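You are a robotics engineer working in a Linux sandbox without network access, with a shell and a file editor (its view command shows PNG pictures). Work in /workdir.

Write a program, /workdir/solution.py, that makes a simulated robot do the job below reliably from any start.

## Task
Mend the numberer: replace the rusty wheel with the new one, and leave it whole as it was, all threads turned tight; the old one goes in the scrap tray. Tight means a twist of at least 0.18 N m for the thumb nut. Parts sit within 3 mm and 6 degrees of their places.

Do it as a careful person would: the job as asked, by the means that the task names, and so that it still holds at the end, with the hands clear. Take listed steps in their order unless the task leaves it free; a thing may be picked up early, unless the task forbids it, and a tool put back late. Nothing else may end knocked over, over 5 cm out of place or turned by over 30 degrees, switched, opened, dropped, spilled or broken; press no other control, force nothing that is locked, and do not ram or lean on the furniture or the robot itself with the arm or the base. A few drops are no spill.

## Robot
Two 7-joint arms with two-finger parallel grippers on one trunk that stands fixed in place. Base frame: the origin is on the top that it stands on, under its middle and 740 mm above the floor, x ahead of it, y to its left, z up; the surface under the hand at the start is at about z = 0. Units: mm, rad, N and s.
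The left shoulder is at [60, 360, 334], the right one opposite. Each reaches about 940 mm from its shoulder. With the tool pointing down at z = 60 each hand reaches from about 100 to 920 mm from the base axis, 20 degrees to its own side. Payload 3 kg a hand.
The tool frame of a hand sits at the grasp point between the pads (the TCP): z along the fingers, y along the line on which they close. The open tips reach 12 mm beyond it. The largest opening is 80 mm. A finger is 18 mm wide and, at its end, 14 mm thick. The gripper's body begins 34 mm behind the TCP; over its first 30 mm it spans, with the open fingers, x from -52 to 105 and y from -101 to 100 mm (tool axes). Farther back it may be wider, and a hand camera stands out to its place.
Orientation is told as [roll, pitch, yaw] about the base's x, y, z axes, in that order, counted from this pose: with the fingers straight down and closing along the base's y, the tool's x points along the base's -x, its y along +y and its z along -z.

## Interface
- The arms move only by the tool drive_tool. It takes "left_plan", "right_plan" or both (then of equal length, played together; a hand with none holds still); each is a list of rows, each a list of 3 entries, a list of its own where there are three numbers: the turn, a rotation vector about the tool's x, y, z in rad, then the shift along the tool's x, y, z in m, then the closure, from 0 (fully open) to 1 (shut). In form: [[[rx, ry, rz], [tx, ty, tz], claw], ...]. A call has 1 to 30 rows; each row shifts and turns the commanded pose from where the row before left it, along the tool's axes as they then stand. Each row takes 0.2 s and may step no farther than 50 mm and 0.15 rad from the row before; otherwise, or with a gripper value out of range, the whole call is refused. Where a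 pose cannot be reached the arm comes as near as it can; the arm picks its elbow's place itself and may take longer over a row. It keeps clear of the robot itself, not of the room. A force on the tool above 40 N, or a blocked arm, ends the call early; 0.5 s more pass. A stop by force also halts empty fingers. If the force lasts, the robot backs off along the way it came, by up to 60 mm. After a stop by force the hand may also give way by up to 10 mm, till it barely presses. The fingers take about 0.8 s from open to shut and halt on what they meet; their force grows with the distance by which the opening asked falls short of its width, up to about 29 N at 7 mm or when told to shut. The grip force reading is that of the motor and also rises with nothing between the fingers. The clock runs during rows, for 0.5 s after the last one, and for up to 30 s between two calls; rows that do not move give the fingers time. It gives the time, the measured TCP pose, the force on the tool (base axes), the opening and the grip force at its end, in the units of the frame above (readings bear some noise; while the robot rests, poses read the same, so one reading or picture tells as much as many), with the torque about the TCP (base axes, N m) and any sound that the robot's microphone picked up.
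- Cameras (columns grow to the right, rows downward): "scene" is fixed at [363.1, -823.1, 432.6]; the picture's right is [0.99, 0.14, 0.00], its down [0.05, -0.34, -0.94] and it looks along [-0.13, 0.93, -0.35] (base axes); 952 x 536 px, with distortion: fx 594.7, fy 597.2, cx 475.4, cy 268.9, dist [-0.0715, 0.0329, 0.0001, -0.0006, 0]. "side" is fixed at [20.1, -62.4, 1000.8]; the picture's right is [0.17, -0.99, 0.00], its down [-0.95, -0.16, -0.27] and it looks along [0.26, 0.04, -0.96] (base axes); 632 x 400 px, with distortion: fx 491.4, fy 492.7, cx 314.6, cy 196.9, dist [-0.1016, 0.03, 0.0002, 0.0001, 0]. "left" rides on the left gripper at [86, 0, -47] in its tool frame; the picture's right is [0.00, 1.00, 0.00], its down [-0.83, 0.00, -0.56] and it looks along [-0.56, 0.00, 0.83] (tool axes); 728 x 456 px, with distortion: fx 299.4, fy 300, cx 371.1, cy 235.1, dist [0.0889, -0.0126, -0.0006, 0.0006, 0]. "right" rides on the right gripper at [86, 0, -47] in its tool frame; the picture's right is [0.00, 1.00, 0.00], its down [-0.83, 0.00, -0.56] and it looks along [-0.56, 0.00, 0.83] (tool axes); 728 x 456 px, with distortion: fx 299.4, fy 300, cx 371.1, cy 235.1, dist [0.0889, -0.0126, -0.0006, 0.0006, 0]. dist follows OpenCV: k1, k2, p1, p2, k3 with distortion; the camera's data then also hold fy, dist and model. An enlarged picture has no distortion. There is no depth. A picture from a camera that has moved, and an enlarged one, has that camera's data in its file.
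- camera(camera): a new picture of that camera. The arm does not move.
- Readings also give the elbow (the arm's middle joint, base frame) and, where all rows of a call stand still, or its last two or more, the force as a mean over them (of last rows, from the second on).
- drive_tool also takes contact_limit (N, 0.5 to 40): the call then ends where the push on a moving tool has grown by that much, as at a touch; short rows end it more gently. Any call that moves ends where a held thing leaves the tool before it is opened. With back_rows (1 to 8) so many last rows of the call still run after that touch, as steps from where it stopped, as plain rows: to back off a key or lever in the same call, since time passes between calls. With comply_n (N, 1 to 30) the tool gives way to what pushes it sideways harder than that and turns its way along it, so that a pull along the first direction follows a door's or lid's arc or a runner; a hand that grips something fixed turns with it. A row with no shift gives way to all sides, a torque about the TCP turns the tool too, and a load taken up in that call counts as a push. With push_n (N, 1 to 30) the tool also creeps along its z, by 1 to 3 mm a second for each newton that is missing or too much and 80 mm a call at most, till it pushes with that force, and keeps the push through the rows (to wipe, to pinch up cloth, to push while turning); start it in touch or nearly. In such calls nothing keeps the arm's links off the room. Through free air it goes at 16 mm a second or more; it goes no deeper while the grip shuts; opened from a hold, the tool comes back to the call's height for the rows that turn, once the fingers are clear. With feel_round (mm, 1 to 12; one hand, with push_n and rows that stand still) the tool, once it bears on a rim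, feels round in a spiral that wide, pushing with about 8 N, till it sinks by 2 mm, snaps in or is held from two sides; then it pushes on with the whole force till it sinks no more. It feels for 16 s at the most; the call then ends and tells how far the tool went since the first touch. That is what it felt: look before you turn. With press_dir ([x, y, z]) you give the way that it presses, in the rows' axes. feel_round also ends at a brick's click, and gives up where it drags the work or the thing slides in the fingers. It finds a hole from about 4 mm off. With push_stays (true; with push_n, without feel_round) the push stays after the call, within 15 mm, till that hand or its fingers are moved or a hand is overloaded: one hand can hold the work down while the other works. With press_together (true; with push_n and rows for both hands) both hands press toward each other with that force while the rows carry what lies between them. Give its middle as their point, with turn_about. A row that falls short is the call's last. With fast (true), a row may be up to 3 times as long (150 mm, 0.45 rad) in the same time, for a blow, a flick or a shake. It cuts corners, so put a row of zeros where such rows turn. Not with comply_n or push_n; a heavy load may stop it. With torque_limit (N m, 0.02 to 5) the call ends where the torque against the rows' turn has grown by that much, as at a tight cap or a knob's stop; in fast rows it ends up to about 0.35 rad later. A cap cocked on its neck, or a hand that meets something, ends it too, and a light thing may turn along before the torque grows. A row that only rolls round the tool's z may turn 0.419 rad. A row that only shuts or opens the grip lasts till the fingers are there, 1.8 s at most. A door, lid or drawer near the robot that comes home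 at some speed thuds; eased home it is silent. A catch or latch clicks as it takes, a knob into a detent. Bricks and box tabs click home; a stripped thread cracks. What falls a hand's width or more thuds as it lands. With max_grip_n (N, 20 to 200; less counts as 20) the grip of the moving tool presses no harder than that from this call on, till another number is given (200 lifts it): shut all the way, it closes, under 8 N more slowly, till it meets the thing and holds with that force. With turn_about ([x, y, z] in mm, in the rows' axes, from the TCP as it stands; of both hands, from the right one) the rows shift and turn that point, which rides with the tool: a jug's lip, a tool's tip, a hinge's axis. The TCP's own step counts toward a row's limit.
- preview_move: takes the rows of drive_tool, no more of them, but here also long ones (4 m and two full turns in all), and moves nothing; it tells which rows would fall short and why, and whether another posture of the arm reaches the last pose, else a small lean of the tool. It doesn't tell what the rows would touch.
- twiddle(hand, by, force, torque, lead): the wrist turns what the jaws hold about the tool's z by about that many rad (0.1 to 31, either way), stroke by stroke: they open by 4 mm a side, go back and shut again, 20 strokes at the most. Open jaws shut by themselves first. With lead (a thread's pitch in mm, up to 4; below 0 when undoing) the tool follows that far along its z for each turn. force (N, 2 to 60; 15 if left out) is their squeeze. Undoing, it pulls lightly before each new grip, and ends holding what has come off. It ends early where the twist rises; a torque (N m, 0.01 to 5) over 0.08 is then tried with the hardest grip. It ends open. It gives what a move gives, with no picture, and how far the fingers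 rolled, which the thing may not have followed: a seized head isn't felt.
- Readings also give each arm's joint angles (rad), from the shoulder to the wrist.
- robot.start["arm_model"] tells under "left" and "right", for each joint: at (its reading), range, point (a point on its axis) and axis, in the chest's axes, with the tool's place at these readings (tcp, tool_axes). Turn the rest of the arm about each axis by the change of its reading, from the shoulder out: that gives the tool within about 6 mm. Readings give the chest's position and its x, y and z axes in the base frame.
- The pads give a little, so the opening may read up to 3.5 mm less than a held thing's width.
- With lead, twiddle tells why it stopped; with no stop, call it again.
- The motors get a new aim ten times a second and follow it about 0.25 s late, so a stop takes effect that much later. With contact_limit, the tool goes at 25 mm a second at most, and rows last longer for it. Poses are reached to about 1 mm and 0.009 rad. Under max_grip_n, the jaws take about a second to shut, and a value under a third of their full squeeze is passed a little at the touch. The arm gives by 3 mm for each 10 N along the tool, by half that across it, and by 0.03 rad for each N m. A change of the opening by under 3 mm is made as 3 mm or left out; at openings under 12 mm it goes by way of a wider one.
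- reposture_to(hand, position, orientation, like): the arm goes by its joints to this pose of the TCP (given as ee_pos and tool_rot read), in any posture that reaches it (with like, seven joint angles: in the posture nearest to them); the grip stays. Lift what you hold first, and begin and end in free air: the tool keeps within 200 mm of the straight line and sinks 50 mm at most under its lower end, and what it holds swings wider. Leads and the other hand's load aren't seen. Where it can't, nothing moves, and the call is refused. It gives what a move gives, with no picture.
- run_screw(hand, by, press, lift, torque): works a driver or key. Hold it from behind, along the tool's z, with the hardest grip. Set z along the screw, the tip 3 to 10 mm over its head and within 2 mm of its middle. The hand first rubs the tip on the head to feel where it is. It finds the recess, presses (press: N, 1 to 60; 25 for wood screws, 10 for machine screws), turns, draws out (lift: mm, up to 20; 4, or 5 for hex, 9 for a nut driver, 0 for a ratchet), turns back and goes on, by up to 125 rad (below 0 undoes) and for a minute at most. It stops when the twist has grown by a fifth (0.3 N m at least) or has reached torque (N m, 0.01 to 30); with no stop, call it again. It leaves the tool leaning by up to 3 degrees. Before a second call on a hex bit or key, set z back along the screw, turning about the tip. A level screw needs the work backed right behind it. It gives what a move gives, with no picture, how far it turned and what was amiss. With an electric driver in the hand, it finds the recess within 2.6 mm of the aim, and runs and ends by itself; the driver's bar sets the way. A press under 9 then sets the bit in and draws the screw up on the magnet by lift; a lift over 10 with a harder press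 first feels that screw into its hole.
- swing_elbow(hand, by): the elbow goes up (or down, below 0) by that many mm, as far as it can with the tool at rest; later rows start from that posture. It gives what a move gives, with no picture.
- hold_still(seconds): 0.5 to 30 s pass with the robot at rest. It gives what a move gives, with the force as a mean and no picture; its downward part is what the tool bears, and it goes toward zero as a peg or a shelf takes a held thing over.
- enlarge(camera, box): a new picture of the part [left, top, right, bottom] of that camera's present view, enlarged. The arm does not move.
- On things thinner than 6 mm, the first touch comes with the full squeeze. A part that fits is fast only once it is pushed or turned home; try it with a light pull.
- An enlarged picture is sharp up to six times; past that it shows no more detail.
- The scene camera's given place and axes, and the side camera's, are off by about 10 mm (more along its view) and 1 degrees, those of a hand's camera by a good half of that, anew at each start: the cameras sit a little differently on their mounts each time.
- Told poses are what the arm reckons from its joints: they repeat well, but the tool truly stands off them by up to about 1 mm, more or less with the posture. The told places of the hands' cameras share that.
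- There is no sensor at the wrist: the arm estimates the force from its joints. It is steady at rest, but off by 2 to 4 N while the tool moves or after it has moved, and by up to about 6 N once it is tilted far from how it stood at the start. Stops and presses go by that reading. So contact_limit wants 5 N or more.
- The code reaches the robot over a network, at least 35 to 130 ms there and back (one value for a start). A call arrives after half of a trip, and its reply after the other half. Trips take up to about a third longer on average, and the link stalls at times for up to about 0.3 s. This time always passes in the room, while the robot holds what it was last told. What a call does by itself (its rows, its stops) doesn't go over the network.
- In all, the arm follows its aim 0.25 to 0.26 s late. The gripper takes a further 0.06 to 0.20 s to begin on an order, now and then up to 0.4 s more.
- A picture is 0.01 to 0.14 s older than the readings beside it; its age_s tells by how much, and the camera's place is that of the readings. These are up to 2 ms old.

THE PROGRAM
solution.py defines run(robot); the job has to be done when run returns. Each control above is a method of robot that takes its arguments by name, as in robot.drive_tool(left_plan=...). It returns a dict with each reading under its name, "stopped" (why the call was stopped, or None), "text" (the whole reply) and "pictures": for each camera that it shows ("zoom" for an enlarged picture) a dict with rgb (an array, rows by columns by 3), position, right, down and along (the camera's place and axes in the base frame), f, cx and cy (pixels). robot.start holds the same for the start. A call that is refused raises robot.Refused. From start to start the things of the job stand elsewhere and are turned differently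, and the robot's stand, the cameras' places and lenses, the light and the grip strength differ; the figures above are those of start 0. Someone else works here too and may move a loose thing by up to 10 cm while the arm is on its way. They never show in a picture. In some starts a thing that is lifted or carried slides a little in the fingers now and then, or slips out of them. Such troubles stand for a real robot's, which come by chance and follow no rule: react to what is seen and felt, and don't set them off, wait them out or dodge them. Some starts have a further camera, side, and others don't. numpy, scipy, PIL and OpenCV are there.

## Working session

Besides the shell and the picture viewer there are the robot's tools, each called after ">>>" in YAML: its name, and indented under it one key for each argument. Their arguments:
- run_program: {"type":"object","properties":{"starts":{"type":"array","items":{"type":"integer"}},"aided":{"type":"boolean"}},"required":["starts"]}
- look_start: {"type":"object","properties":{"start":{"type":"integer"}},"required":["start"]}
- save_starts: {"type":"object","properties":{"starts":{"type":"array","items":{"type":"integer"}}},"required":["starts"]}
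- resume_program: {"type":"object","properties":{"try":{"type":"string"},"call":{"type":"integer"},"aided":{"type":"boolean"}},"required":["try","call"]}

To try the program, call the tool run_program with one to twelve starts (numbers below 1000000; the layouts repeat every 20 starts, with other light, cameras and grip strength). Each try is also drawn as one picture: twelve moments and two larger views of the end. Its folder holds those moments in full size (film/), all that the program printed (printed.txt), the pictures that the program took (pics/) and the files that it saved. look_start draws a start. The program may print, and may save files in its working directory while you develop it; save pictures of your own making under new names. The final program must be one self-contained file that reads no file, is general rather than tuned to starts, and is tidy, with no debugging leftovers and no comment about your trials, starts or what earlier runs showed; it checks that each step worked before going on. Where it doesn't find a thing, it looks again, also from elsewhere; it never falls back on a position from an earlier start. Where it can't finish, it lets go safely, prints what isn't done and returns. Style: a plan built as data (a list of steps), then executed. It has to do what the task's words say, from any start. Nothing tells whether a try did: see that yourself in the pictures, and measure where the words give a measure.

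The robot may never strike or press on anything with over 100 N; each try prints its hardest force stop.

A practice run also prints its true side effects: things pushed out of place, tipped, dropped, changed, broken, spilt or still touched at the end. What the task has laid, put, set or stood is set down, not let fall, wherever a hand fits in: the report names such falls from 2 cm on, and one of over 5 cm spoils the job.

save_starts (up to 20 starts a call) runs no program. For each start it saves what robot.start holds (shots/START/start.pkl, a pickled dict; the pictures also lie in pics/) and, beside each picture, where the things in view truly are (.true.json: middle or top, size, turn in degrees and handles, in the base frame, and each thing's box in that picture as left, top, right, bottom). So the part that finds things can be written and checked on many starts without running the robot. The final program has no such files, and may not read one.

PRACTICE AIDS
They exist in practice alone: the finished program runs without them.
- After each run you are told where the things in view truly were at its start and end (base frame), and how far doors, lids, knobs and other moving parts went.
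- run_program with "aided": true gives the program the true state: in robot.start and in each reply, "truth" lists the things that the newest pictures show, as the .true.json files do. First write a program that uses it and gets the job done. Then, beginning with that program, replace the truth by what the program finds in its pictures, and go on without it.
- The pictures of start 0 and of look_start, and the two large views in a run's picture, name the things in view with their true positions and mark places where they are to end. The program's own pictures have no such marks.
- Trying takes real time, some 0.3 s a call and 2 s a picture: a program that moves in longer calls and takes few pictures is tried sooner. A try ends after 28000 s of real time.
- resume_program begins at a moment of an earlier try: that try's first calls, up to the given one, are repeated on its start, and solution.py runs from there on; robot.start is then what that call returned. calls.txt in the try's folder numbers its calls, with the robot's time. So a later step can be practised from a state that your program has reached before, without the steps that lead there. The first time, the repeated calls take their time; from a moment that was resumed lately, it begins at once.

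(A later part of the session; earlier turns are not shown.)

```bash
cd /workdir; cat dev/src/a_core.py dev/src/b_hand.py
```

```text
"""Mend the numberer: swap its rusty wheel for the new one and scrap the old one.

The left hand does the work and the looking; the right one helps to turn over a part that has
fallen on its back. A pose is (x, y, z, roll, lean, yaw) in mm and rad.
A hand's frame is upright when the fingers point down: they close along y, the camera is at -x.
A part's frame lies on its underside, in the middle of the hole that goes on the spindle.
"""
import contextlib
import copy
import itertools
import math
import re
from dataclasses import dataclass

import cv2
import numpy as np
from scipy.optimize import least_squares
from scipy.spatial.transform import Rotation

TURN = 2 * math.pi
FLAT = TURN / 10                     # from one digit of a wheel to the next
TOOL = np.diag([-1.0, 1.0, -1.0])    # the robot's tool axes in the hand's frame


class Setback(Exception):
    """A step went wrong in a way that another attempt may put right."""


class Blocked(Setback):
    """The hand has met something where nothing was known to be."""


class GiveUp(Exception):
    """The job cannot be finished."""


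# ---------------------------------------------------------------- geometry

def pose(x=0.0, y=0.0, z=0.0, roll=0.0, lean=0.0, yaw=0.0):
    return np.array([x, y, z, roll, lean, yaw], float)


def matrix(p):
    m = np.eye(4)
    m[:3, :3] = Rotation.from_euler("xyz", p[3:]).as_matrix()
    m[:3, 3] = p[:3]
    return m


def wrap(angle, period=TURN):
    return (angle + period / 2) % period - period / 2


def vector(m, near_yaw=0.0):
    p = np.r_[m[:3, 3], Rotation.from_matrix(m[:3, :3]).as_euler("xyz")]
    p[5] = near_yaw + wrap(p[5] - near_yaw)
    return p


def chain(a, b, near_yaw=0.0):
    """Pose b, which is given in frame a, in a's own parent frame."""
    return vector(matrix(a) @ matrix(b), near_yaw)


def inverse(p):
    return vector(np.linalg.inv(matrix(p)))


def carry(p, points):
    m = matrix(p)
    return np.asarray(points, float) @ m[:3, :3].T + m[:3, 3]


def at_height(p, z):
    return np.r_[p[:2], z, p[3:]]


def raised(p, dz):
    return at_height(p, p[2] + dz)


def apart(a, b):
    return float(np.linalg.norm(np.asarray(a)[:2] - np.asarray(b)[:2]))


def tilt(p):
    return math.acos(np.clip(matrix(p)[2, 2], -1, 1))


def is_level(p):
    return math.sin(tilt(p)) < 0.1


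def between(start, goals, step, turn):
    """Evenly spaced poses from start through the goals, without start itself."""
    way = []
    for goal in goals:
        change = goal - start
        n = max(1, math.ceil(np.linalg.norm(change[:3]) / step),
                math.ceil(np.linalg.norm(change[3:]) / turn))
        way += [start + change * (i + 1) / n for i in range(n)]
        start = goal
    return way


# ---------------------------------------------------------------- the arms

class Arm:
    """The postures of an arm that keep its elbow on top, and so away from the wall."""

    def __init__(self, start, side):
        model, chest = start["arm_model"][side], np.array(start["chest axes"])
        self.zero, self.limits = np.array(model["at"]), np.array(model["range"])
        self.swivel = 0.0 if side == "left" else -0.25       # turns the right shoulder out of the way
        self.limits[5, 0] = 0.1      # a straight wrist would make the elbow swing out
        self.limits[3, 1] -= 0.08 * (side == "right")        # and so would a fully folded right arm
        self.points = model["point"] @ chest + start["chest position"]
        self.axes = model["axis"] @ chest / np.linalg.norm(model["axis"], axis=1)[:, None]
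        self.tcp = model["tcp"] @ chest + start["chest position"]
        self.hand_axes = Rotation.from_matrix((model["tool_axes"] @ chest).T @ TOOL).as_matrix()

    def links(self, joints):
        """Each joint's point and axis, and the hand's place and axes."""
        turn, shift, points, axes = np.eye(3), np.zeros(3), [], []
        for point, axis, angle in zip(self.points, self.axes, joints - self.zero):
            points.append(turn @ point + shift)
            axes.append(turn @ axis)
            turn = turn @ cv2.Rodrigues(axis * angle)[0]
            shift = points[-1] - turn @ point
        return np.array(points), np.array(axes), turn @ self.tcp + shift, turn @ self.hand_axes

    def posture(self, goal, margin=0.0):
        """The joint angles for the hand's pose, or None if they come within margin of a limit."""
        x, y, _ = carry(goal, (0, 0, 200)) - self.points[0]
        bearing, sense = math.atan2(y, x), np.sign(self.axes[0, 2])
        joints = np.array([sense * bearing, 0.3, self.swivel, 2.2, 0, 1.2, sense * (bearing - goal[5])])
        wanted = matrix(goal)[:3, :3]
        for _ in range(20):
            points, axes, tcp, hand_axes = self.links(joints)
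            miss = np.r_[goal[:3] - tcp, 300 * cv2.Rodrigues(wanted @ hand_axes.T)[0][:, 0]]
            if np.linalg.norm(miss) < 1:
                inside = np.minimum(joints - self.limits[:, 0], self.limits[:, 1] - joints)
                inside[3] = min(4 * inside[3], joints[3] - 0.6)     # the elbow may fold nearly all the way
                return joints if inside.min() > margin else None
            slopes = np.c_[np.cross(axes, tcp - points), 300 * axes].T * [1, 1, 0, 1, 1, 1, 1]
            step = np.linalg.lstsq(slopes, miss, rcond=None)[0]
            joints = joints + step / max(1, 2 * np.abs(step).max())
        return None


class Hand:
    """Moves one arm to poses in the base frame and keeps track of its commanded pose."""

    def __init__(self, robot, side):
        self.robot, self.side, self.reply = robot, side, robot.start
        self.arm = Arm(robot.start, side)
        self.aim = pose()
        self.aim = self.pose
        self.opening = 80.0
        self.load = None
        self.barred = []             # poses that the hand has failed to reach

    def reading(self, name):
        return self.reply[f"{self.side}_{name}"]

    @property
    def width(self):
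        return self.reading("width")

    @property
    def pose(self):
        """The measured pose, its yaw wound up as far as the commanded one."""
        p = np.r_[self.reading("ee_pos"), self.reading("tool_rot")].astype(float)
        p[5] = self.aim[5] + wrap(p[5] - self.aim[5])
        return p

    def rows(self, way):
        rows, before = [], matrix(self.aim)
        for p in way:
            step = np.linalg.inv(before) @ matrix(p)
            turn = TOOL @ Rotation.from_matrix(step[:3, :3]).as_rotvec()
            rows.append([turn.tolist(), (TOOL @ step[:3, 3] / 1000).tolist(), 1 - self.opening / 80])
            before = matrix(p)
        return {f"{self.side}_plan": rows}

    def check_load(self):
        if self.load and self.width < self.load.kind.width - 8:
            raise Setback(f"the {self.load.name} has left the fingers")

    def check_arrival(self, goal, stop):
        off = self.pose - goal
        if stop or np.linalg.norm(off[:3]) > 4 or np.linalg.norm(off[3:]) > 0.04:
            self.barred.append(goal)
            self.aim = self.pose
            raise Setback("a move was stopped" if stop else "a move fell short")

    def drive(self, way, **options):
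        """Play the way, and return why it was stopped, if it was."""
        for i in range(0, len(way), 30):
            piece, start = way[i:i + 30], self.aim
            self.reply = self.robot.drive_tool(**self.rows(piece), **options)
            stop, self.aim = self.reply["stopped"], piece[-1]
            if stop:
                line = np.array([start] + between(start, piece, 0.1, 0.002))
                self.aim = line[np.linalg.norm(line[:, :3] - self.pose[:3], axis=1).argmin()]
                if "row's line" not in stop:
                    self.aim = self.pose
            self.check_load()
            if stop:
                return stop
        return None

    def move(self, *goals, step=30):
        """Go through the goals in straight lines."""
        if not all(np.allclose(goal, self.aim) for goal in goals):
            self.check_arrival(goals[-1], self.drive(between(self.aim, goals, step, 0.13)))

    def reposture(self, goal):
        """Go to a goal close by, joint by joint, ending with the elbow on top."""
        joints = self.arm.posture(goal)
        if joints is None:
            raise Setback("a pose is out of reach")
        try:
            self.reply = self.robot.reposture_to(hand=self.side, position=goal[:3].tolist(),
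                                                 orientation=wrap(goal[3:]).tolist(), like=joints.tolist())
        except self.robot.Refused:
            self.barred.append(goal)
            raise
        self.aim = goal
        if self.reply["stopped"]:
            self.aim = self.pose
        self.check_load()
        self.check_arrival(goal, self.reply["stopped"])

    def glide(self, goal):
        """Go to a goal in a nearly straight line, with the elbow on top all the way."""
        for p in between(self.aim, [goal], 80, 0.4):
            self.reposture(p)

    def touch(self, goal, force):
        """Go slowly toward the goal until a touch, and return how far short of it that was."""
        self.drive(between(self.aim, [goal], 2, 0.13), contact_limit=force)
        return np.linalg.norm(self.pose[:3] - goal[:3])

    def lower(self, z, force=7):
        """Go straight down to z or to a touch, and return the height reached."""
        self.touch(at_height(self.aim, z), force)
        return self.pose[2]

    def press(self, way, **options):
        """Play the way while pressing down lightly, and return the height reached."""
        down = TOOL @ matrix(self.aim)[:3, :3].T @ [0, 0, -1.0]
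        self.drive(way, push_n=8, press_dir=down.tolist(), **options)
        self.aim = self.pose
        return self.aim[2]

    def rise(self, z):
        """Go straight up from whatever the hand bears on."""
        self.drive(between(self.aim, [at_height(self.aim, z)], 10, 0.13))
        self.aim = self.pose

    def feel(self, radius):
        """Feel round on a rim for the way down, and return the height reached."""
        return self.press([self.aim] * 2, feel_round=radius)

    def jaws(self, opening):
        self.opening = min(opening, 80)
        self.drive([self.aim] * 2)
        return self.width

    def twiddle(self, **options):
        wrist = self.reading("joint angles")[6]
        self.reply = self.robot.twiddle(hand=self.side, **options)
        self.aim = self.aim + pose(yaw=self.reading("joint angles")[6] - wrist)
        self.aim, self.opening = self.pose, self.width
        return self.reply["stopped"] or ""
```

```bash
cd /workdir; cat dev/src/c_room.py dev/src/d_vision.py
```

```text
# ---------------------------------------------------------------- shapes

def polygon(radius, corners, turn=0.0):
    angles = turn + np.arange(corners) * TURN / corners
    return radius * np.c_[np.cos(angles), np.sin(angles)]


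def rectangle(x0, x1, y0, y1):
    return np.array([[x0, y0], [x1, y0], [x1, y1], [x0, y1]], float)


class Solid:
    """A convex prism with circles (x, radius, z) on its top and on its underside."""

    def __init__(self, outline, low, high, top=(), under=(), creases=False, spacing=2.0):
        sides = np.roll(outline, -1, 0) - outline
        lengths = np.linalg.norm(sides, axis=1)
        along = np.c_[sides / lengths[:, None], 0 * lengths]
        outward = np.cross(along, [0, 0, 1])
        self.normals = np.vstack([[0, 0, -1], [0, 0, 1], outward])
        self.offsets = np.r_[-low, high, (outward[:, :2] * outline).sum(1)]
        self.creases = creases

        def spread(length):
            n = max(1, round(length / spacing))
            return (np.arange(n) + 0.5) / n

        edges = []                   # point, direction, the two faces that meet there
        for i, (corner, side) in enumerate(zip(outline, sides)):
            for face, z in enumerate((low, high)):
                edges += [[*(corner + t * side), z, *along[i], face, i + 2] for t in spread(lengths[i])]
            before = (i - 1) % len(outline)
            edges += [[*corner, low + t * (high - low), 0, 0, 1, before + 2, i + 2] for t in spread(high - low)]
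        for face, circles in enumerate((under, top)):
            for x, r, z in circles:
                edges += [[x + r * math.cos(a), r * math.sin(a), z, -math.sin(a), math.cos(a), 0, face, -1]
                          for a in TURN * spread(1.5 * TURN * r)]
        edges = np.array(edges)
        self.points, self.tangents, self.faces = edges[:, :3], edges[:, 3:6], edges[:, 6:].astype(int)

    def mirrored(self, height):
        """The solid as it stands when its part, of that height, lies on its back."""
        other, down = copy.copy(self), [1, 1, -1]
        other.points, other.tangents = self.points * down + [0, 0, height], self.tangents * down
        other.normals, other.offsets = self.normals * down, self.offsets - self.normals[:, 2] * height
        return other

    def edges(self, eye):
        facing = np.r_[self.normals @ eye > self.offsets, False][self.faces]
        shown = facing.any(1) if self.creases else facing[:, 0] != facing[:, 1]
        return self.points[shown], self.tangents[shown]

    def hides(self, points, eye):
        room = self.offsets - points @ self.normals.T
        rate = (eye - points) @ self.normals.T
        share = room / np.where(np.abs(rate) < 1e-9, 1e-9, rate)
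        enter = np.where(rate < 0, share, 0).max(1)
        leave = np.where(rate >= 0, share, 1).min(1)
        return (leave - np.maximum(enter, 0)) * np.linalg.norm(eye - points, axis=1) > 0.5


def block(low, high, margin=0.0):
    """A box that serves only to hide what lies behind it."""
    (x0, y0, z0), (x1, y1, z1) = np.subtract(low, margin), np.add(high, margin)
    return Solid(rectangle(x0, x1, y0, y1), z0, z1, spacing=1000)


def box_points(low, high, spacing=12):
    """Points on the faces of a box."""
    axes = [np.linspace(a, b, 1 + math.ceil((b - a) / spacing)) for a, b in zip(low, high)]
    grid = np.stack(np.meshgrid(*axes), -1).reshape(-1, 3)
    return grid[((grid == low) | (grid == high)).any(1)]


def box_distance(place, low, high, points):
    m = matrix(place)
    local = m[:3, :3].T @ (points - m[:3, 3]).T
    outside = np.maximum(np.c_[list(low)] - local, local - np.c_[list(high)])
    return np.sqrt((np.maximum(outside, 0) ** 2).sum(0)) + np.minimum(outside.max(0), 0)


# ---------------------------------------------------------------- the parts and the room

WHEEL_COUNT = 5
WHEEL_HEIGHT = 12.0
BASE_TOP = 17.5
STACK_FOOT = 30.0
BRIDGE_SEAT = 91.0
NUT_SEAT = 100.0
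THREAD_START = 108.6                 # where the nut rests before it is turned
STUD_TIP = 111.0
POST = 46.0                          # from the spindle to the bridge's other support
PITCH = 1.25
TRAY_FLOOR = 4.0
LEAFLET_SLOPE = math.pi / 3
LEAFLET_SIZE = (310.0, 424.0)
SURE = 0.52                          # the share of a shape's edges that has to show in a picture
LEAN = 0.66                          # lets the palm pass beside the stud


def grip(yaw, lean=0.0, x=0.0, z=0.0):
    """The hand's pose in a part's frame, with the finger tips just above z."""
    height = z + 1.8 + 12 * math.cos(lean) + 7.9 * abs(math.sin(lean))
    return chain(pose(x, yaw=yaw), pose(4.5 * lean, z=height, lean=lean))


@dataclass(eq=False)
class Kind:
    shape: list
    low: tuple                       # corners of the bounding box
    high: tuple
    yaws: np.ndarray                 # the turns in which it looks different
    width: float                     # between the pads
    opening: float
    grips: list
    seat_grips: list                 # those that suit the work on the spindle
    sure: float = SURE

    @property
    def middle(self):
        return np.add(self.low, self.high) / 2

    def lying(self, overturned):
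        return [solid.mirrored(self.high[2]) for solid in self.shape] if overturned else self.shape


LEANS = (0.0, 0.2, 0.35, 0.5, LEAN, -0.25)
BRIDGE_OUTLINE = rectangle(-17.9, 59.8, -14.9, 14.9)
NUT_OUTLINE = polygon(14.95, 24)
WHEEL = Kind([Solid(polygon(24.0, 10, FLAT / 2), 0.4, 8.45,
                    top=[(0, 11.0, 12.0), (0, 6.4, 12.0)], under=[(0, 11.0, 0.0), (0, 6.4, 0.0)])],
             (-24, -24, 0), (24, 24, 12), np.arange(4) * FLAT / 4, 44.6, 58,
             [grip((k + 0.5) * FLAT, lean) for lean in LEANS for k in range(10)], [grip(1.5 * FLAT, LEAN)])
BRIDGE = Kind([Solid(BRIDGE_OUTLINE, 0, 9, creases=True,
                     top=[(0, 4.5, 9.0), (POST, 4.5, 9.0)], under=[(0, 4.5, 0.0), (POST, 4.5, 0.0)])],
              (-18, -15, 0), (60, 15, 9), np.arange(36) * math.pi / 36, 29.6, 44,
              [grip(yaw, lean, x) for lean in LEANS for x in (21, 4, 38) for yaw in (0, math.pi)],
              [grip(0, x=21)], sure=0.6)     # half its edges still fit when it is shifted lengthwise
NUT = Kind([Solid(NUT_OUTLINE, 6.3, 15.8, top=[(0, 13.7, 17.0), (0, 4.3, 17.0)]),
            Solid(polygon(9.0, 20), 0, 6.3, under=[(0, 4.3, 0.0)])],
           (-15, -15, 0), (15, 15, 17), np.zeros(1), 28.8, 44,
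           [grip(k * TURN / 12, lean, z=4) for lean in LEANS for k in range(12)],
           [grip(k * TURN / 12, z=4) for k in range(12)], sure=0.45)      # its shape leaves out the knurls
BASE_SHAPE = [Solid(rectangle(-39.7, 74.7, -49.7, 49.7), 3.7, BASE_TOP, spacing=4)]
NUMBERER_SHAPE = BASE_SHAPE + [Solid(BRIDGE_OUTLINE, BRIDGE_SEAT, NUT_SEAT),
                               Solid(NUT_OUTLINE, NUT_SEAT + 6.3, NUT_SEAT + 15.8)]
TRAY_SHAPE = [Solid(rectangle(-68.5, 68.5, -53.5, 53.5), 0, 32, spacing=6)]


@dataclass(eq=False)
class Part:
    name: str
    kind: Kind
    seat: np.ndarray                 # its place in the numberer's frame
    state: str = "seated"            # seated, askew (on the spindle), held, loose, lost or scrapped
    pose: np.ndarray = None          # in the base frame, when last seen
    held: np.ndarray = None          # in the hand's frame
    rusty: bool = False
    unread: bool = False             # it is not known which digit faces where
    overturned: bool = False         # it lies on its back; its frame is then on its top

    @property
    def shape(self):
        return self.kind.lying(self.overturned)

    @property
    def good_grips(self):
        """The grips that suit its next step: leaning for the tray, upright to read it or turn it over."""
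        if self.rusty or self.unread or self.overturned:
            return [g for g in self.kind.grips if abs(g[4] - LEAN * self.rusty) < 0.1]
        return self.kind.seat_grips

    def turned(self, place, angle):
        """That pose, turned about the upright line through the part's middle."""
        middle = carry(place, self.kind.middle)
        return chain(pose(*middle, yaw=angle), place - pose(*middle), place[5])


FIXTURES = [((-90, -60, 0), (90, 60, 110)), ((-25, -25, 0), (25, 25, 900)),          # the trunk
            *(((-100, y - 80, 0), (130, y + 80, 140)) for y in (-360, 360)),         # the arms' feet
            *(((0, y - 58, 0), (118, y + 58, 400)) for y in (-360, 360))]
HAND_BODY = np.vstack([box_points(*corners) for corners in (
    ((-19, -101, 34), (19, 101, 50), 12),        # palm
    ((-27, -102, 50), (27, 102, 105), 20),
    ((28, -17, 34), (52, 17, 82), 12),           # block opposite the camera
    ((-101, -20, 40), (-80, 20, 60), 12),        # camera
    ((-110, -20, 60), (-72, 20, 85), 14),
    ((-72, -8, 62), (-27, 8, 95), 14),
    ((-70, -70, 105), (70, 70, 165), 30),        # wrist
    ((-45, -45, 190), (45, 45, 290), 45))])


def finger_boxes(opening):
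    return [((-half, y, low), (half, y + thick, high))
            for half, thick, low, high in ((9, 14, -12, 10), (11, 26, 10, 34))
            for y in (opening / 2, -opening / 2 - thick)]


def hand_points(opening, load=None):
    points = [HAND_BODY] + [box_points(low, high, 9) for low, high in finger_boxes(opening)]
    if load:
        points.append(carry(load.held, box_points(load.kind.low, load.kind.high)))
    return np.vstack(points)


class Room:
    """Where things stand, and how much room that leaves the hand."""

    def __init__(self, parts):
        self.parts = parts
        self.numberer = self.tray = self.leaflet = None

    def home(self, part):
        return chain(self.numberer, part.seat)

    def place_numberer(self, place):
        self.numberer = place
        for part in self.parts:
            if part.state == "seated":
                part.pose = None if place is None else self.home(part)

    def boxes(self, without=(), floor=0.0):
        """What stands higher than the floor, each as (place, low corner, high corner)."""
        boxes = [(p.pose, p.kind.low, p.kind.high) for p in self.parts
                 if p.state not in ("held", "lost") and p.pose is not None and p not in without]
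        if self.numberer is not None:
            boxes += [(self.numberer, (-40, -68, 0), (75, 68, 5)),
                      (self.numberer, (-40, -50, 0), (75, 50, BASE_TOP)),
                      (self.numberer, (-26, -26, 0), (58, 26, STACK_FOOT)),
                      (self.numberer, (-6, -6, 0), (6, 6, STUD_TIP)),
                      (self.numberer, (POST - 6, -6, 0), (POST + 6, 6, 103))]
        if self.tray is not None and "tray" not in without:
            boxes += [(self.tray, (-70, y - 3, 0), (70, y + 3, 32)) for y in (-52, 52)]
            boxes += [(self.tray, (x - 3, -55, 0), (x + 3, 55, 32)) for x in (-67, 67)]
            boxes.append((self.tray, (-70, -55, 0), (70, 55, TRAY_FLOOR)))
        boxes = [(place, low, high) for place, low, high in boxes if place[2] + high[2] > floor + 1]
        if self.leaflet is not None:
            boxes.append(self.leaflet)
        return boxes + [(pose(), *corners) for corners in (*FIXTURES, *self.walls())]

    def walls(self):
        """What stands round the bench: ahead behind the leaflet, and at both ends."""
        ahead = 630 if self.leaflet is None else max(630, self.leaflet[0][0] + 200)
        left, right = (500, -575) if self.numberer is None else self.numberer[1] + [575, -600]
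        return [((ahead, -900, 0), (990, 900, 900)),
                ((-300, left, 0), (990, 900, 900)), ((-300, -900, 0), (990, right, 900))]

    def clearance(self, points, without=(), floor=0.0):
        """The distance from each of the points to the nearest thing in the room."""
        return np.min([box_distance(*box, points) for box in self.boxes(without, floor)], axis=0)

    def room_along(self, way, body, without=(), floor=0.0):
        return float(self.clearance(np.vstack([carry(p, body) for p in way]), without, floor).min())


# ---------------------------------------------------------------- pictures

TABLE_CELL = 3
TABLE = np.stack(np.meshgrid(np.arange(90.0, 700, TABLE_CELL), np.arange(-480.0, 480, TABLE_CELL), 6.0), -1)[:, :, 0]


class View:
    """An undistorted picture of the hand's camera, with the hand as it stood."""

    def __init__(self, picture, hand_pose, width, mount):
        self.picture, self.rgb = picture, picture["rgb"]
        self.told = np.column_stack([picture[axis] for axis in ("right", "down", "along")])
        self.told_position = np.array(picture["position"], float)
        self.f, self.centre = picture["f"], np.array([picture["cx"], picture["cy"]])
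        self.size = np.array(self.rgb.shape[1::-1])
        self.mount = mount           # shift (mm) and turn (mrad) of the camera from its told place
        self.hand_pose, self.width = hand_pose, width
        self.fingers = ([block(low, high, 2) for low, high in finger_boxes(width)], hand_pose)
        self.smooth = cv2.GaussianBlur(16 * np.sqrt(self.rgb.astype(np.float32) + 8), (0, 0), 1.0)
        gx, gy = (cv2.Sobel(self.smooth, -1, *order, scale=1 / 8) for order in ((1, 0), (0, 1)))
        xx, yy, xy = ((a * b).mean(2) for a, b in ((gx, gx), (gy, gy), (gx, gy)))
        self.grain = np.dstack([xx - yy, 2 * xy]) / (xx + yy + 2.0 ** 2)[..., None]
        self.busy = (xx + yy) / (xx + yy + 4.0 ** 2)

    def silhouette(self, mask):
        """The same view, showing nothing but the mask."""
        rgb = np.dstack([mask.astype(np.uint8) * 200] * 3)
        return View({**self.picture, "rgb": rgb}, self.hand_pose, self.width, self.mount)

    def camera(self, mount=None):
        mount = self.mount if mount is None else mount
        return (self.told_position + self.told @ mount[:3],
                self.told @ Rotation.from_rotvec(mount[3:] / 1000).as_matrix())

    @property
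    def eye(self):
        return self.camera()[0]

    def project(self, points, mount=None):
        eye, axes = self.camera(mount)
        local = (np.asarray(points, float) - eye) @ axes
        return self.centre + self.f * local[..., :2] / np.maximum(local[..., 2:], 1)

    def rays(self, pixels):
        flat = (np.asarray(pixels, float) - self.centre) / self.f
        return np.concatenate([flat, np.ones_like(flat[..., :1])], -1) @ self.camera()[1].T

    def scale(self, point):
        """Pixels per mm at that point."""
        return self.f / ((point - self.eye) @ self.camera()[1][:, 2])

    def shows(self, points, others=()):
        """Which points lie in the picture, hidden neither by the fingers nor by the others."""
        pixels = self.project(points)
        shown = ((pixels > 3) & (pixels < self.size - 4)).all(1)
        for shape, place in (self.fingers, *others):
            back = inverse(place)
            local, eye = carry(back, points), carry(back, self.eye)
            for solid in shape:
                shown &= ~solid.hides(local, eye)
        return shown

    def edges(self, shape, place, others=()):
        """The points and directions of the shape's edges that show, in the shape's frame."""
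        eye = carry(inverse(place), self.eye)
        points, tangents = map(np.vstack, zip(*(solid.edges(eye) for solid in shape)))
        shown = self.shows(carry(place, points), [*others, (shape, place)] if shape[1:] else others)
        return points[shown], tangents[shown]

    def trace(self, place, points, tangents):
        """Those edges in the picture: pixels and unit normals."""
        pixels = self.project(carry(place, points))
        along = self.project(carry(place, points + 0.1 * tangents)) - pixels
        along /= np.linalg.norm(along, axis=1, keepdims=True) + 1e-9
        return pixels, along[:, ::-1] * [1, -1]

    def nearest_edges(self, pixels, normals, reach):
        """Where the picture has an edge within reach along each normal, and whether it has one."""
        steps = np.arange(-reach - 1, reach + 2.0)
        across = normals[:, ::-1] * [1, -1]
        profile = np.mean([sample(self.smooth, (pixels + s * across)[:, None] + steps[:, None] * normals[:, None])
                           for s in (-2, 0, 2)], 0)
        slope = np.linalg.norm(profile[:, 2:] - profile[:, :-2], axis=-1)
        steps = steps[1:-1]
        peak = np.zeros_like(slope, bool)
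        peak[:, 1:-1] = (slope[:, 1:-1] >= slope[:, :-2]) & (slope[:, 1:-1] > slope[:, 2:])
        best = (peak * np.sqrt(slope) * np.exp(-0.7 * (steps / reach) ** 2)).argmax(1).clip(1, len(steps) - 2)
        rows = np.arange(len(best))
        a, b, c = (slope[rows, best + k] for k in (-1, 0, 1))
        offset = steps[best] + np.clip((a - c) / np.minimum(2 * (a - 2 * b + c), -1e-6), -1, 1)
        return pixels + offset[:, None] * normals, peak[rows, best] & (b > 5)

    def agreement(self, shape, place, others=()):
        """For each edge point that shows, how well (up to 1) the picture has such an edge."""
        pixels, normals = self.trace(place, *self.edges(shape, place, others))
        if not len(pixels):
            return np.zeros(0)
        found, there = self.nearest_edges(pixels, normals, 3)
        return there * (sample(self.grain, found) * doubled(normals)).sum(1).clip(0)

    def slide(self, shape, place, radius, others=(), up=(0, 0, 1)):
        """Shift the shape by up to radius, square to up, to where it fits best: (score, new place)."""
        points, tangents = self.edges(shape, place, others)
        if len(points) < 12:
            return 0.0, place
        pixels, normals = self.trace(place, points, tangents)
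        middle = carry(place, points.mean(0))
        shrink = min(1.0, 1.6 / self.scale(middle))
        reach = int(radius * self.scale(middle) * shrink) + 1
        field = cv2.resize(self.grain, None, fx=shrink, fy=shrink, interpolation=cv2.INTER_AREA)
        field = np.pad(cv2.GaussianBlur(field, (0, 0), 0.8), ((reach + 1,) * 2, (reach + 1,) * 2, (0, 0)))
        scores = np.zeros((2 * reach + 1,) * 2)
        for (u, v), way in zip(((pixels + 0.5) * shrink).astype(int) + 1, doubled(normals)):
            scores += field[v:v + 2 * reach + 1, u:u + 2 * reach + 1] @ way
        v, u = np.unravel_index(scores.argmax(), scores.shape)
        ray = self.rays(self.project(middle) + (np.array([u, v]) - reach) / shrink)
        moved = self.eye + ray * ((middle - self.eye) @ up) / min(ray @ up, -1e-3)
        return scores.max() / len(points), place + pose(*(moved - middle))

    def match(self, shape, guesses, radius, spread, others=()):
        """The shape's best pose near any of the guesses, and the share of its edges seen there."""
        _, place = max((self.slide(shape, guess, radius, others) for guess in guesses), key=lambda fit: fit[0])
        extent = np.ptp(np.vstack([solid.points for solid in shape]), axis=0).max() * self.scale(place[:3])
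        reaches = np.rint(np.geomspace(np.clip(0.04 * extent, 5, 16), 3, 5))
        place = settle(place, spread, lambda x: [(self, self.mount, shape, x, others)], [*reaches, 3])
        agreement = self.agreement(shape, place, others)
        unhidden = sum(len(solid.edges(carry(inverse(place), self.eye))[0]) for solid in shape)
        return place, agreement.sum() / max(len(agreement), 0.45 * unhidden)

    def peaks(self, weights, size, others):
        """Places on the table, best first, where the picture's weights are high over size (mm)."""
        open_table = self.shows(TABLE.reshape(-1, 3), others).reshape(TABLE.shape[:2])
        level = sample(weights.astype(np.float32), self.project(TABLE))[..., 0] * open_table
        level = cv2.GaussianBlur(level, (0, 0), size / 3 / TABLE_CELL)
        top = (level == cv2.dilate(level, np.ones((size // TABLE_CELL,) * 2))) & (level > 0.1)
        return [pose(*TABLE[top][i, :2]) for i in np.argsort(-level[top])]

    def colours(self, points):
        return sample(self.rgb, self.project(points)).astype(float)


def sample(image, pixels):
    flat = pixels.reshape(-1, 1, 2).astype(np.float32)
    values = np.vstack([cv2.remap(image, flat[i:i + 30000], None, cv2.INTER_LINEAR, borderMode=cv2.BORDER_REPLICATE)
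                        for i in range(0, len(flat), 30000)])
    return values.reshape(*pixels.shape[:-1], -1)


def doubled(normals):
    """Directions by twice their angle, so that opposite ones are the same."""
    return np.c_[normals[:, 0] ** 2 - normals[:, 1] ** 2, 2 * normals[:, 0] * normals[:, 1]]


def settle(x, spread, sightings, reaches):
    """Fit the numbers x, known to about spread, so that shapes lie on the edges in pictures.

    sightings(x) lists (view, mount, shape, place, others). The search along the edges narrows
    through reaches, in pixels.
    """
    first, x, spread = np.array(x, float), np.array(x, float), np.array(spread, float)
    for reach in reaches:
        matches = []
        for view, mount, shape, place, others in sightings(x):
            view.mount = mount
            points, tangents = view.edges(shape, place, others)
            pixels, normals = view.trace(place, points, tangents)
            found, there = view.nearest_edges(pixels, normals, reach) if len(points) else (pixels, [])
            matches.append((points[there], found[there], normals[there]))

        def misses(x):
            return np.concatenate([
                ((view.project(carry(place, points), mount) - found) * normals).sum(1)
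                for (view, mount, _, place, _), (points, found, normals) in zip(sightings(x), matches)])

        miss = misses(x)
        slopes = np.column_stack([(misses(x + 1e-3 * row) - miss) / 1e-3 for row in np.diag(spread)])
        step = np.zeros(len(x))
        for _ in range(8):
            weights = 0.25 / (1 + ((miss + slopes @ step) / max(0.8, reach / 4)) ** 2)
            step = np.linalg.solve(slopes.T @ (slopes * weights[:, None]) + np.eye(len(x)),
                                   -slopes.T @ (weights * miss) - (x - first) / spread)
        x += step * spread
    return x
```

```bash
cd /workdir; cat dev/src/d_eyes.py
```

```text
# ---------------------------------------------------------------- digits

def arc(y, radius, start=0, end=360, tall=1.0):
    angles = np.radians(np.linspace(start, end, 18))
    return list(zip(radius * np.cos(angles), y + tall * radius * np.sin(angles)))


def drawn(stroke):
    """A digit's stroke (mm) as a picture with 4 pixels to the mm."""
    picture = np.zeros((96, 56), np.uint8)
    cv2.polylines(picture, [np.rint(np.multiply(stroke, 8) + (27.5, 47.5)).astype(np.int32)], False, 255, 11)
    return cv2.GaussianBlur(cv2.resize(picture.astype(np.float32), (28, 48), interpolation=cv2.INTER_AREA), (0, 0), 1)


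NINE = arc(1.9, 2.55, -20, 340) + [(0.9, -2.6), (-1.7, -4.8)]
DIGITS = [drawn(stroke) for stroke in (
    arc(0, 2.5, tall=1.75),
    [(-1.7, 2.7), (0.2, 4.7), (0.2, -4.5)],
    arc(2.3, 2.35, 170, -40) + [(-2.6, -4.5), (2.6, -4.5)],
    arc(2.25, 2.2, 150, -90) + arc(-2.2, 2.45, 90, -155),
    [(1.2, -4.5), (1.2, 4.7), (-2.8, -1.8), (2.6, -1.8)],
    [(2.2, 4.2), (-1.9, 4.2)] + arc(-2, 2.55, 135, -150),
    np.negative(NINE),
    [(-2.5, 4.4), (2.5, 4.4), (-0.8, -4.5)],
    arc(2.3, 2.1, -90, 270) + arc(-2.15, 2.45, 90, 450),
    NINE)]
FACE = np.stack(np.meshgrid(23.0, np.arange(-6.625, 6.7, 0.25), np.arange(0.525, 8.3, 0.25)), -1)[:, 0]


def facing_flats(view, place, others):
    """The flats of a wheel that show well: number, how squarely they are seen, and their picture."""
    for k in range(10):
        points = carry(place, carry(pose(yaw=k * FLAT), FACE))
        sight = view.eye - points.mean((0, 1))
        square = sight @ matrix(chain(place, pose(yaw=k * FLAT)))[:3, 0] / np.linalg.norm(sight)
        if square > 0.42 and view.shows(points[4::9, 4::8].reshape(-1, 3), others).all():
            yield k, square, view.colours(points)


def digit_shift(flats):
    """By how many digits the flats' print is ahead of their numbers, or None if that is unclear."""
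    scores, weight = np.zeros(10), 1e-6
    for k, square, picture in flats:
        grey = np.sqrt(picture.mean(-1)).astype(np.float32)
        scores += square * np.roll([cv2.matchTemplate(grey, d, cv2.TM_CCOEFF_NORMED).max() for d in DIGITS], -k)
        weight += square
    second, best = np.sort(scores)[-2:] / weight
    return int(scores.argmax()) if best > 0.4 and best > second + 0.1 else None


def rustiness(colours):
    red, _, blue = np.median(colours.reshape(-1, 3), 0)
    return math.log((red + 2) / (blue + 2))


# ---------------------------------------------------------------- finding things

LEVEL = (4, 4, 0.4, 0.003, 0.003, 0.2)           # how far a fit may change a pose
SEATED = (1.5, 1.5, 1.5, 0.003, 0.003, 0.2)
FREE = (4, 4, 4, 0.1, 0.1, 0.2)
TIPPED = (4, 4, 4, 0.2, 0.2, 0.2)
SLIGHT_TURNS = np.arange(-4, 5) * 0.04
TIPS = [(roll, 0) for roll in (0.3, 0.6, 1.0, math.pi / 2, 2.1, 2.5, 2.85)] + [(0, 0.25), (0, 0.5)]
MOUNT_SPREAD = (6, 6, 6, 10, 10, 10)


def crossings(a, b):
    """The points that both views show, placed where their rays cross."""
    sift = cv2.SIFT_create(contrastThreshold=0.02)
    (keys_a, marks_a), (keys_b, marks_b) = (
        sift.detectAndCompute(cv2.cvtColor(view.rgb, cv2.COLOR_RGB2GRAY), None) for view in (a, b))
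    pairs = cv2.BFMatcher(crossCheck=True).match(marks_a, marks_b)
    u, v = a.rays([keys_a[p.queryIdx].pt for p in pairs]), b.rays([keys_b[p.trainIdx].pt for p in pairs])
    normal = np.cross(u, v)
    size = np.linalg.norm(normal, axis=1) + 1e-9
    depth = (np.cross(b.eye - a.eye, v) * normal).sum(1) / size ** 2
    return (a.eye + u * depth[:, None])[(np.abs(normal @ (b.eye - a.eye)) < 4 * size) & (depth > 150)]


def is_red(view):
    return view.rgb[..., 0] > 1.7 * view.rgb[..., 1] + 8


class Eyes:
    """Finds things with the camera on the hand."""

    def __init__(self, hand, room):
        self.hand, self.room = hand, room
        self.mount, self.rust_limit = np.zeros(6), None
        picture = hand.robot.start["pictures"][hand.side]
        self.lens, self.bulge = View(picture, hand.pose, hand.width, self.mount), picture["dist"][0]

    def view(self, point=None, half=0.0):
        """A new picture: all of it, or enlarged to reach half (mm) from the point."""
        lens = self.lens
        middle = reach = lens.size / 2
        if point is not None:
            twin = carry(chain(lens.hand_pose, inverse(self.hand.pose)), point)
            flat = (lens.project(twin, self.mount) - lens.centre) / lens.f
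            reach = reach * np.clip(half * lens.scale(twin) / reach[1], 0.17, 1)
            middle = np.clip(lens.centre + lens.f * flat * (1 + self.bulge * flat @ flat), reach, lens.size - reach)
        box = [int(v) for v in (*(middle - reach), *(middle + reach))]
        picture = self.hand.robot.enlarge(camera=self.hand.side, box=box)["pictures"]["zoom"]
        return View(picture, self.hand.pose, self.hand.width, self.mount)

    def covers(self, without=(), margin=0.0):
        """All that can stand between the camera and a thing."""
        boxes, load = self.room.boxes(without), self.hand.load
        if load and load not in without:
            boxes.append((chain(self.hand.pose, load.held), load.kind.low, load.kind.high))
        return [([block(low, high, margin)], place) for place, low, high in boxes]

    def find_leaflet(self, a, b):
        """The leaflet's box, from the print that lies on a slope; its unseen ends count in full."""
        a.mount = b.mount = self.mount
        points = crossings(a, b)
        points = points[(points[:, 2] > 15) & (points[:, 2] < 290)]
        page = points[:0]
        for yaw in np.arange(-1.3, 1.3, 0.015):
            foot = points @ [math.cos(yaw), math.sin(yaw), -1 / math.tan(LEAFLET_SLOPE)]
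            page = max([page, *(points[np.abs(foot - f) < 4] for f in foot)], key=len)
        if len(page) < 20:
            return None
        normal = np.linalg.svd(page - page.mean(0), full_matrices=False)[2][2]
        turn = pose(yaw=math.atan(normal[1] / normal[0]))
        ahead, across, up = carry(inverse(turn), page).T
        foot = np.median(ahead - up / math.tan(LEAFLET_SLOPE))
        (length, width), (right, left) = LEAFLET_SIZE, np.sort(across)[[1, -2]]
        return (chain(turn, pose(foot, lean=-LEAFLET_SLOPE)), (-8, left - width, -400), (length, right + width, 0))

    def find_numberer(self, view):
        covers, ring = self.covers(), np.c_[polygon(9, 12), np.zeros(12)]
        for peak in view.peaks(view.busy * ~is_red(view), 100, self.covers(margin=20))[:3]:
            close = self.view(peak[:3], 120)
            place, _ = close.match(NUMBERER_SHAPE, [chain(peak + pose(yaw=yaw), pose(-17))
                                                    for yaw in np.arange(0, TURN, 0.12)], 35, LEVEL, covers)
            for guess in (place, chain(place, pose(38, yaw=math.pi))):
                place, share = close.match(NUMBERER_SHAPE, [guess], 30, LEVEL, covers)
                nut, bridge = (np.median(close.colours(carry(place, ring + at))[:, 0])
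                               for at in ((0, 0, NUT_SEAT + 16), (POST, 0, NUT_SEAT)))
                if share > SURE and nut < 0.8 * bridge:
                    return at_height(place, 0) * [1, 1, 1, 0, 0, 1]
        return None

    def find_tray(self, view):
        covers, red = self.covers(["tray"]), is_red(view)
        for peak in view.peaks(red, 100, covers)[:1]:
            guesses = [peak + pose(yaw=yaw) for yaw in np.arange(0, math.pi, 0.1)]
            place, share = view.silhouette(red).match(TRAY_SHAPE, guesses, 35, LEVEL, covers)
            if share > SURE:
                return at_height(place, 0)
        return None

    def calibrate(self, views):
        """Fit the camera's mount and the numberer's place to views of it from all round."""
        rough, middle = self.room.numberer, (21, 0, NUT_SEAT)
        tower = [block((-25, -25, STACK_FOOT), (25, 25, 117)), block((0, -15, BRIDGE_SEAT), (60, 15, NUT_SEAT))]
        spread = np.r_[MOUNT_SPREAD, 10, 10, 0.5, 0.05, [0.25] * 3 * len(views)]

        def sightings(x):
            for view, wobble in zip(views, x[10:].reshape(-1, 3)):
                view.mount, numberer = x[:6], rough + pose(*(x[6:9] + wobble), yaw=x[9])
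                nut = (NUT.shape, raised(numberer, NUT_SEAT))
                yield view, x[:6], BRIDGE.shape, raised(numberer, BRIDGE_SEAT), [nut]
                yield view, x[:6], *nut, []
                yield view, x[:6], BASE_SHAPE, numberer, [(tower, numberer)]

        def slides(x):
            return [view.slide(shape, place, 36, others)
                    for view, _, shape, place, others in sightings(x) if shape is BRIDGE.shape]

        def misses(y, first, seen):
            point = carry(rough + pose(*y[6:]), middle)
            return np.concatenate([(y - first) / spread[:8]] + [
                (view.project(point, y[:6]) - pixel) / (0.7 * view.scale(point)) for view, pixel in zip(views, seen)])

        x = np.zeros(len(spread))
        along = np.eye(len(x))[2]
        for _ in range(2):
            x = max((x + z * along for z in range(-30, 31, 6)), key=lambda x: sum(score for score, _ in slides(x)))
            seen = [view.project(carry(at_height(slid, 0), middle)) for view, (_, slid) in zip(views, slides(x))]
            x[:8] = least_squares(misses, x[:8], loss="soft_l1", args=(x[:8].copy(), seen)).x
        x = settle(x, spread, sightings, (14, 10, 7, 5, 3, 3))
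        shares = [view.agreement(*rest).mean() for view, _, *rest in sightings(x) if rest[0] is BRIDGE.shape]
        if min(shares) < 0.45 or np.mean(shares) < SURE:
            return None
        self.mount = x[:6]
        return at_height(rough + pose(*x[6:8], yaw=x[9]), 0)

    def read_stack(self, views, wheels):
        """Note which of the wheels is rusty and how their digits stand."""
        covers = self.covers(wheels)
        flats = [[flat for view in views for flat in facing_flats(view, wheel.pose, covers)] for wheel in wheels]
        if not all(flats):
            return False
        rust = [rustiness(np.array([picture for _, _, picture in seen])) for seen in flats]
        shift = digit_shift(sum(flats, []))
        second, most = sorted(rust)[-2:]
        if shift is None or most < second + 0.2:
            return False
        self.rust_limit = (most + second) / 2
        for wheel, level in zip(wheels, rust):
            wheel.rusty = level > self.rust_limit
            wheel.seat[5] -= shift * FLAT
        return True

    def close_up(self, part, place, margin):
        return self.view(carry(place, part.kind.middle), 0.4 * (part.kind.high[0] - part.kind.low[0]) + margin + 21)

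    def can_be(self, view, part, place):
        """Whether the thing in that place has the part's colour, and is not known to be another part."""
        kind = part.kind
        ring = np.c_[polygon(19 if kind is WHEEL else 12, 20), np.zeros(20)] + kind.middle
        rust = rustiness(view.colours(carry(place, ring)))
        if kind is BRIDGE:           # its brass can glare white, but only from close by
            return rust > 0.45 or view.eye[2] < 330
        others = [p for p in self.room.parts if p.kind is kind and p.state == "loose" and p is not part]
        return (rust > self.rust_limit) == part.rusty and all(np.linalg.norm((p.pose - place)[:3]) > 10 for p in others)

    def fit(self, view, part, place, turns, radius, spread):
        """The part's pose near that place, turned by any of the turns, and how surely it is there."""
        kind, covers, overturned = part.kind, self.covers([part], -0.5), part.overturned
        guesses = [part.turned(place, turn) for turn in (turns if kind is not NUT else [0])]
        place, share = view.match(part.shape, guesses, radius, spread, covers)
        if place[2] < STACK_FOOT - 5 and kind is BRIDGE:         # only its holes tell its ends apart
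            for _ in range(2):
                other_way = view.match(kind.shape, [part.turned(place, math.pi)], 3, spread, covers)
                place, share = max((place, share), other_way, key=lambda fit: fit[1])
        elif place[2] < STACK_FOOT - 5:
            other_way = view.match(kind.lying(not overturned), guesses, radius, spread, covers)
            if other_way[1] > share + 0.04:
                (place, share), overturned = other_way, not overturned
        share *= self.can_be(view, part, place)
        if share > kind.sure:
            part.overturned = overturned
        return place, share

    def fit_tipped(self, view, part, place, radius):
        """The pose of a part that leans on something or stands on its edge, and how surely it is there."""
        kind, covers = part.kind, self.covers([part], -0.5)
        points, middle = np.vstack([solid.points for solid in kind.shape]), carry(place, kind.middle)

        def shows_face(p):           # seen edge on, a part would match any straight line
            sight = carry(inverse(p), view.eye)
            return abs(sight[2]) > 0.2 * np.linalg.norm(sight)

        fits = []
        for roll, lean in TIPS:
            guess = chain(pose(roll=roll, lean=lean), pose(*-kind.middle, yaw=FLAT / 2 * (kind is WHEEL)))
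            height = place[2] - carry(guess, points)[:, 2].min()
            guesses = [chain(pose(*middle[:2], height, yaw=yaw), guess) for yaw in np.arange(0, TURN, 0.15)]
            guesses = list(filter(shows_face, guesses))
            if guesses:
                fits.append(view.match(kind.shape, guesses, radius, TIPPED, covers))
        fits = [(p, share) for p, share in fits
                if shows_face(p) and carry(p, points)[:, 2].min() > place[2] - 5 and self.can_be(view, part, p)]
        return max(fits, key=lambda fit: fit[1], default=(place, 0.0))

    def sight(self, part, place, radius, turns=SLIGHT_TURNS):
        """The pose of a part that lies loose near that place, level or tipped; or None."""
        view = self.close_up(part, place, radius)
        level, share = self.fit(view, part, place, turns, radius, LEVEL)
        if share < 0.8:
            tipped, tipped_share = self.fit_tipped(view, part, place, radius + 15)
            if tipped_share > max(share, SURE) + 0.1 and not is_level(tipped):
                part.overturned = False
                return tipped
        return at_height(level, place[2]) if share > part.kind.sure else None

    def at_home(self, part):
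        """The pose of a part that has just been put on the spindle, or None."""
        home = self.room.home(part)
        place, share = self.fit(self.close_up(part, home, 3), part, home, SLIGHT_TURNS, 3, SEATED)
        return place if share > part.kind.sure else None

    def on_spindle(self, part):
        """The pose of a part that has dropped back onto the spindle, or None."""
        home = self.room.home(part)
        levels = {WHEEL: (home[2], BRIDGE_SEAT - 1), BRIDGE: (home[2], 103), NUT: (home[2], THREAD_START)}[part.kind]
        view = self.close_up(part, at_height(home, levels[1]), 12)
        fits = [self.fit(view, part, at_height(home, z), part.kind.yaws, 4, FREE) for z in levels]
        fits = [(share, place) for place, share in fits
                if share > part.kind.sure and apart(place, home) < 5 and place[2] > home[2] - 4]
        return max(fits, key=lambda fit: fit[0])[1] if fits else None

    def search(self, part, view):
        """Look closely at all that the view shows on the table, then on and by the base and in the tray."""
        room, kind = self.room, part.kind
        places = [(peak, 25) for peak in view.peaks(view.busy, 30, self.covers(margin=6))[:6]]
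        places += [(chain(room.numberer, pose(18, z=BASE_TOP)), 60), (raised(room.tray, TRAY_FLOOR), 60)]
        places += [(chain(room.numberer, pose(18, y)), 45) for y in (-65, 65)]
        sightings = (self.sight(part, chain(middle, pose(-kind.middle[0])), radius, kind.yaws)
                     for middle, radius in places)
        return next((seen for seen in sightings if seen is not None), None)

    def in_hand(self, part):
        """See how the part sits in the fingers now, and read its digits if they are unknown."""
        hand, kind, shape = self.hand, part.kind, part.shape
        expected = chain(hand.pose, part.held)
        view = self.view(carry(expected, kind.middle), 46)
        ahead, _, up = carry(part.held, kind.middle) - carry(inverse(hand.pose), view.eye)
        ray = pose(lean=math.atan2(-up, ahead))

        def held(x):
            return chain(pose(*carry(ray, x[:3]), lean=x[3]), part.held)

        slid = chain(inverse(hand.pose), view.slide(shape, expected, 8, up=matrix(expected)[:3, 2])[1])
        across = carry(inverse(ray), (slid - part.held)[:3])[2]
        spread = (0.1, 0.3, 3, 0.005) if kind is NUT else (3, 0.5, 3, 0.06)     # the pads hide the nut's width
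        x = settle((0, 0, across, 0), spread, lambda x: [(view, self.mount, shape, chain(hand.pose, held(x)), ())],
                   (14, 10, 7, 5, 3, 3))
        place = chain(hand.pose, held(x))
        agreement = view.agreement(shape, place)
        if agreement.sum() <= kind.sure * len(agreement):
            return False
        part.held = held(x)
        shift = digit_shift(facing_flats(view, place, ())) if part.unread and not part.overturned else None
        if shift is not None:
            part.held, part.unread = chain(part.held, pose(yaw=-shift * FLAT)), False
        return True
```

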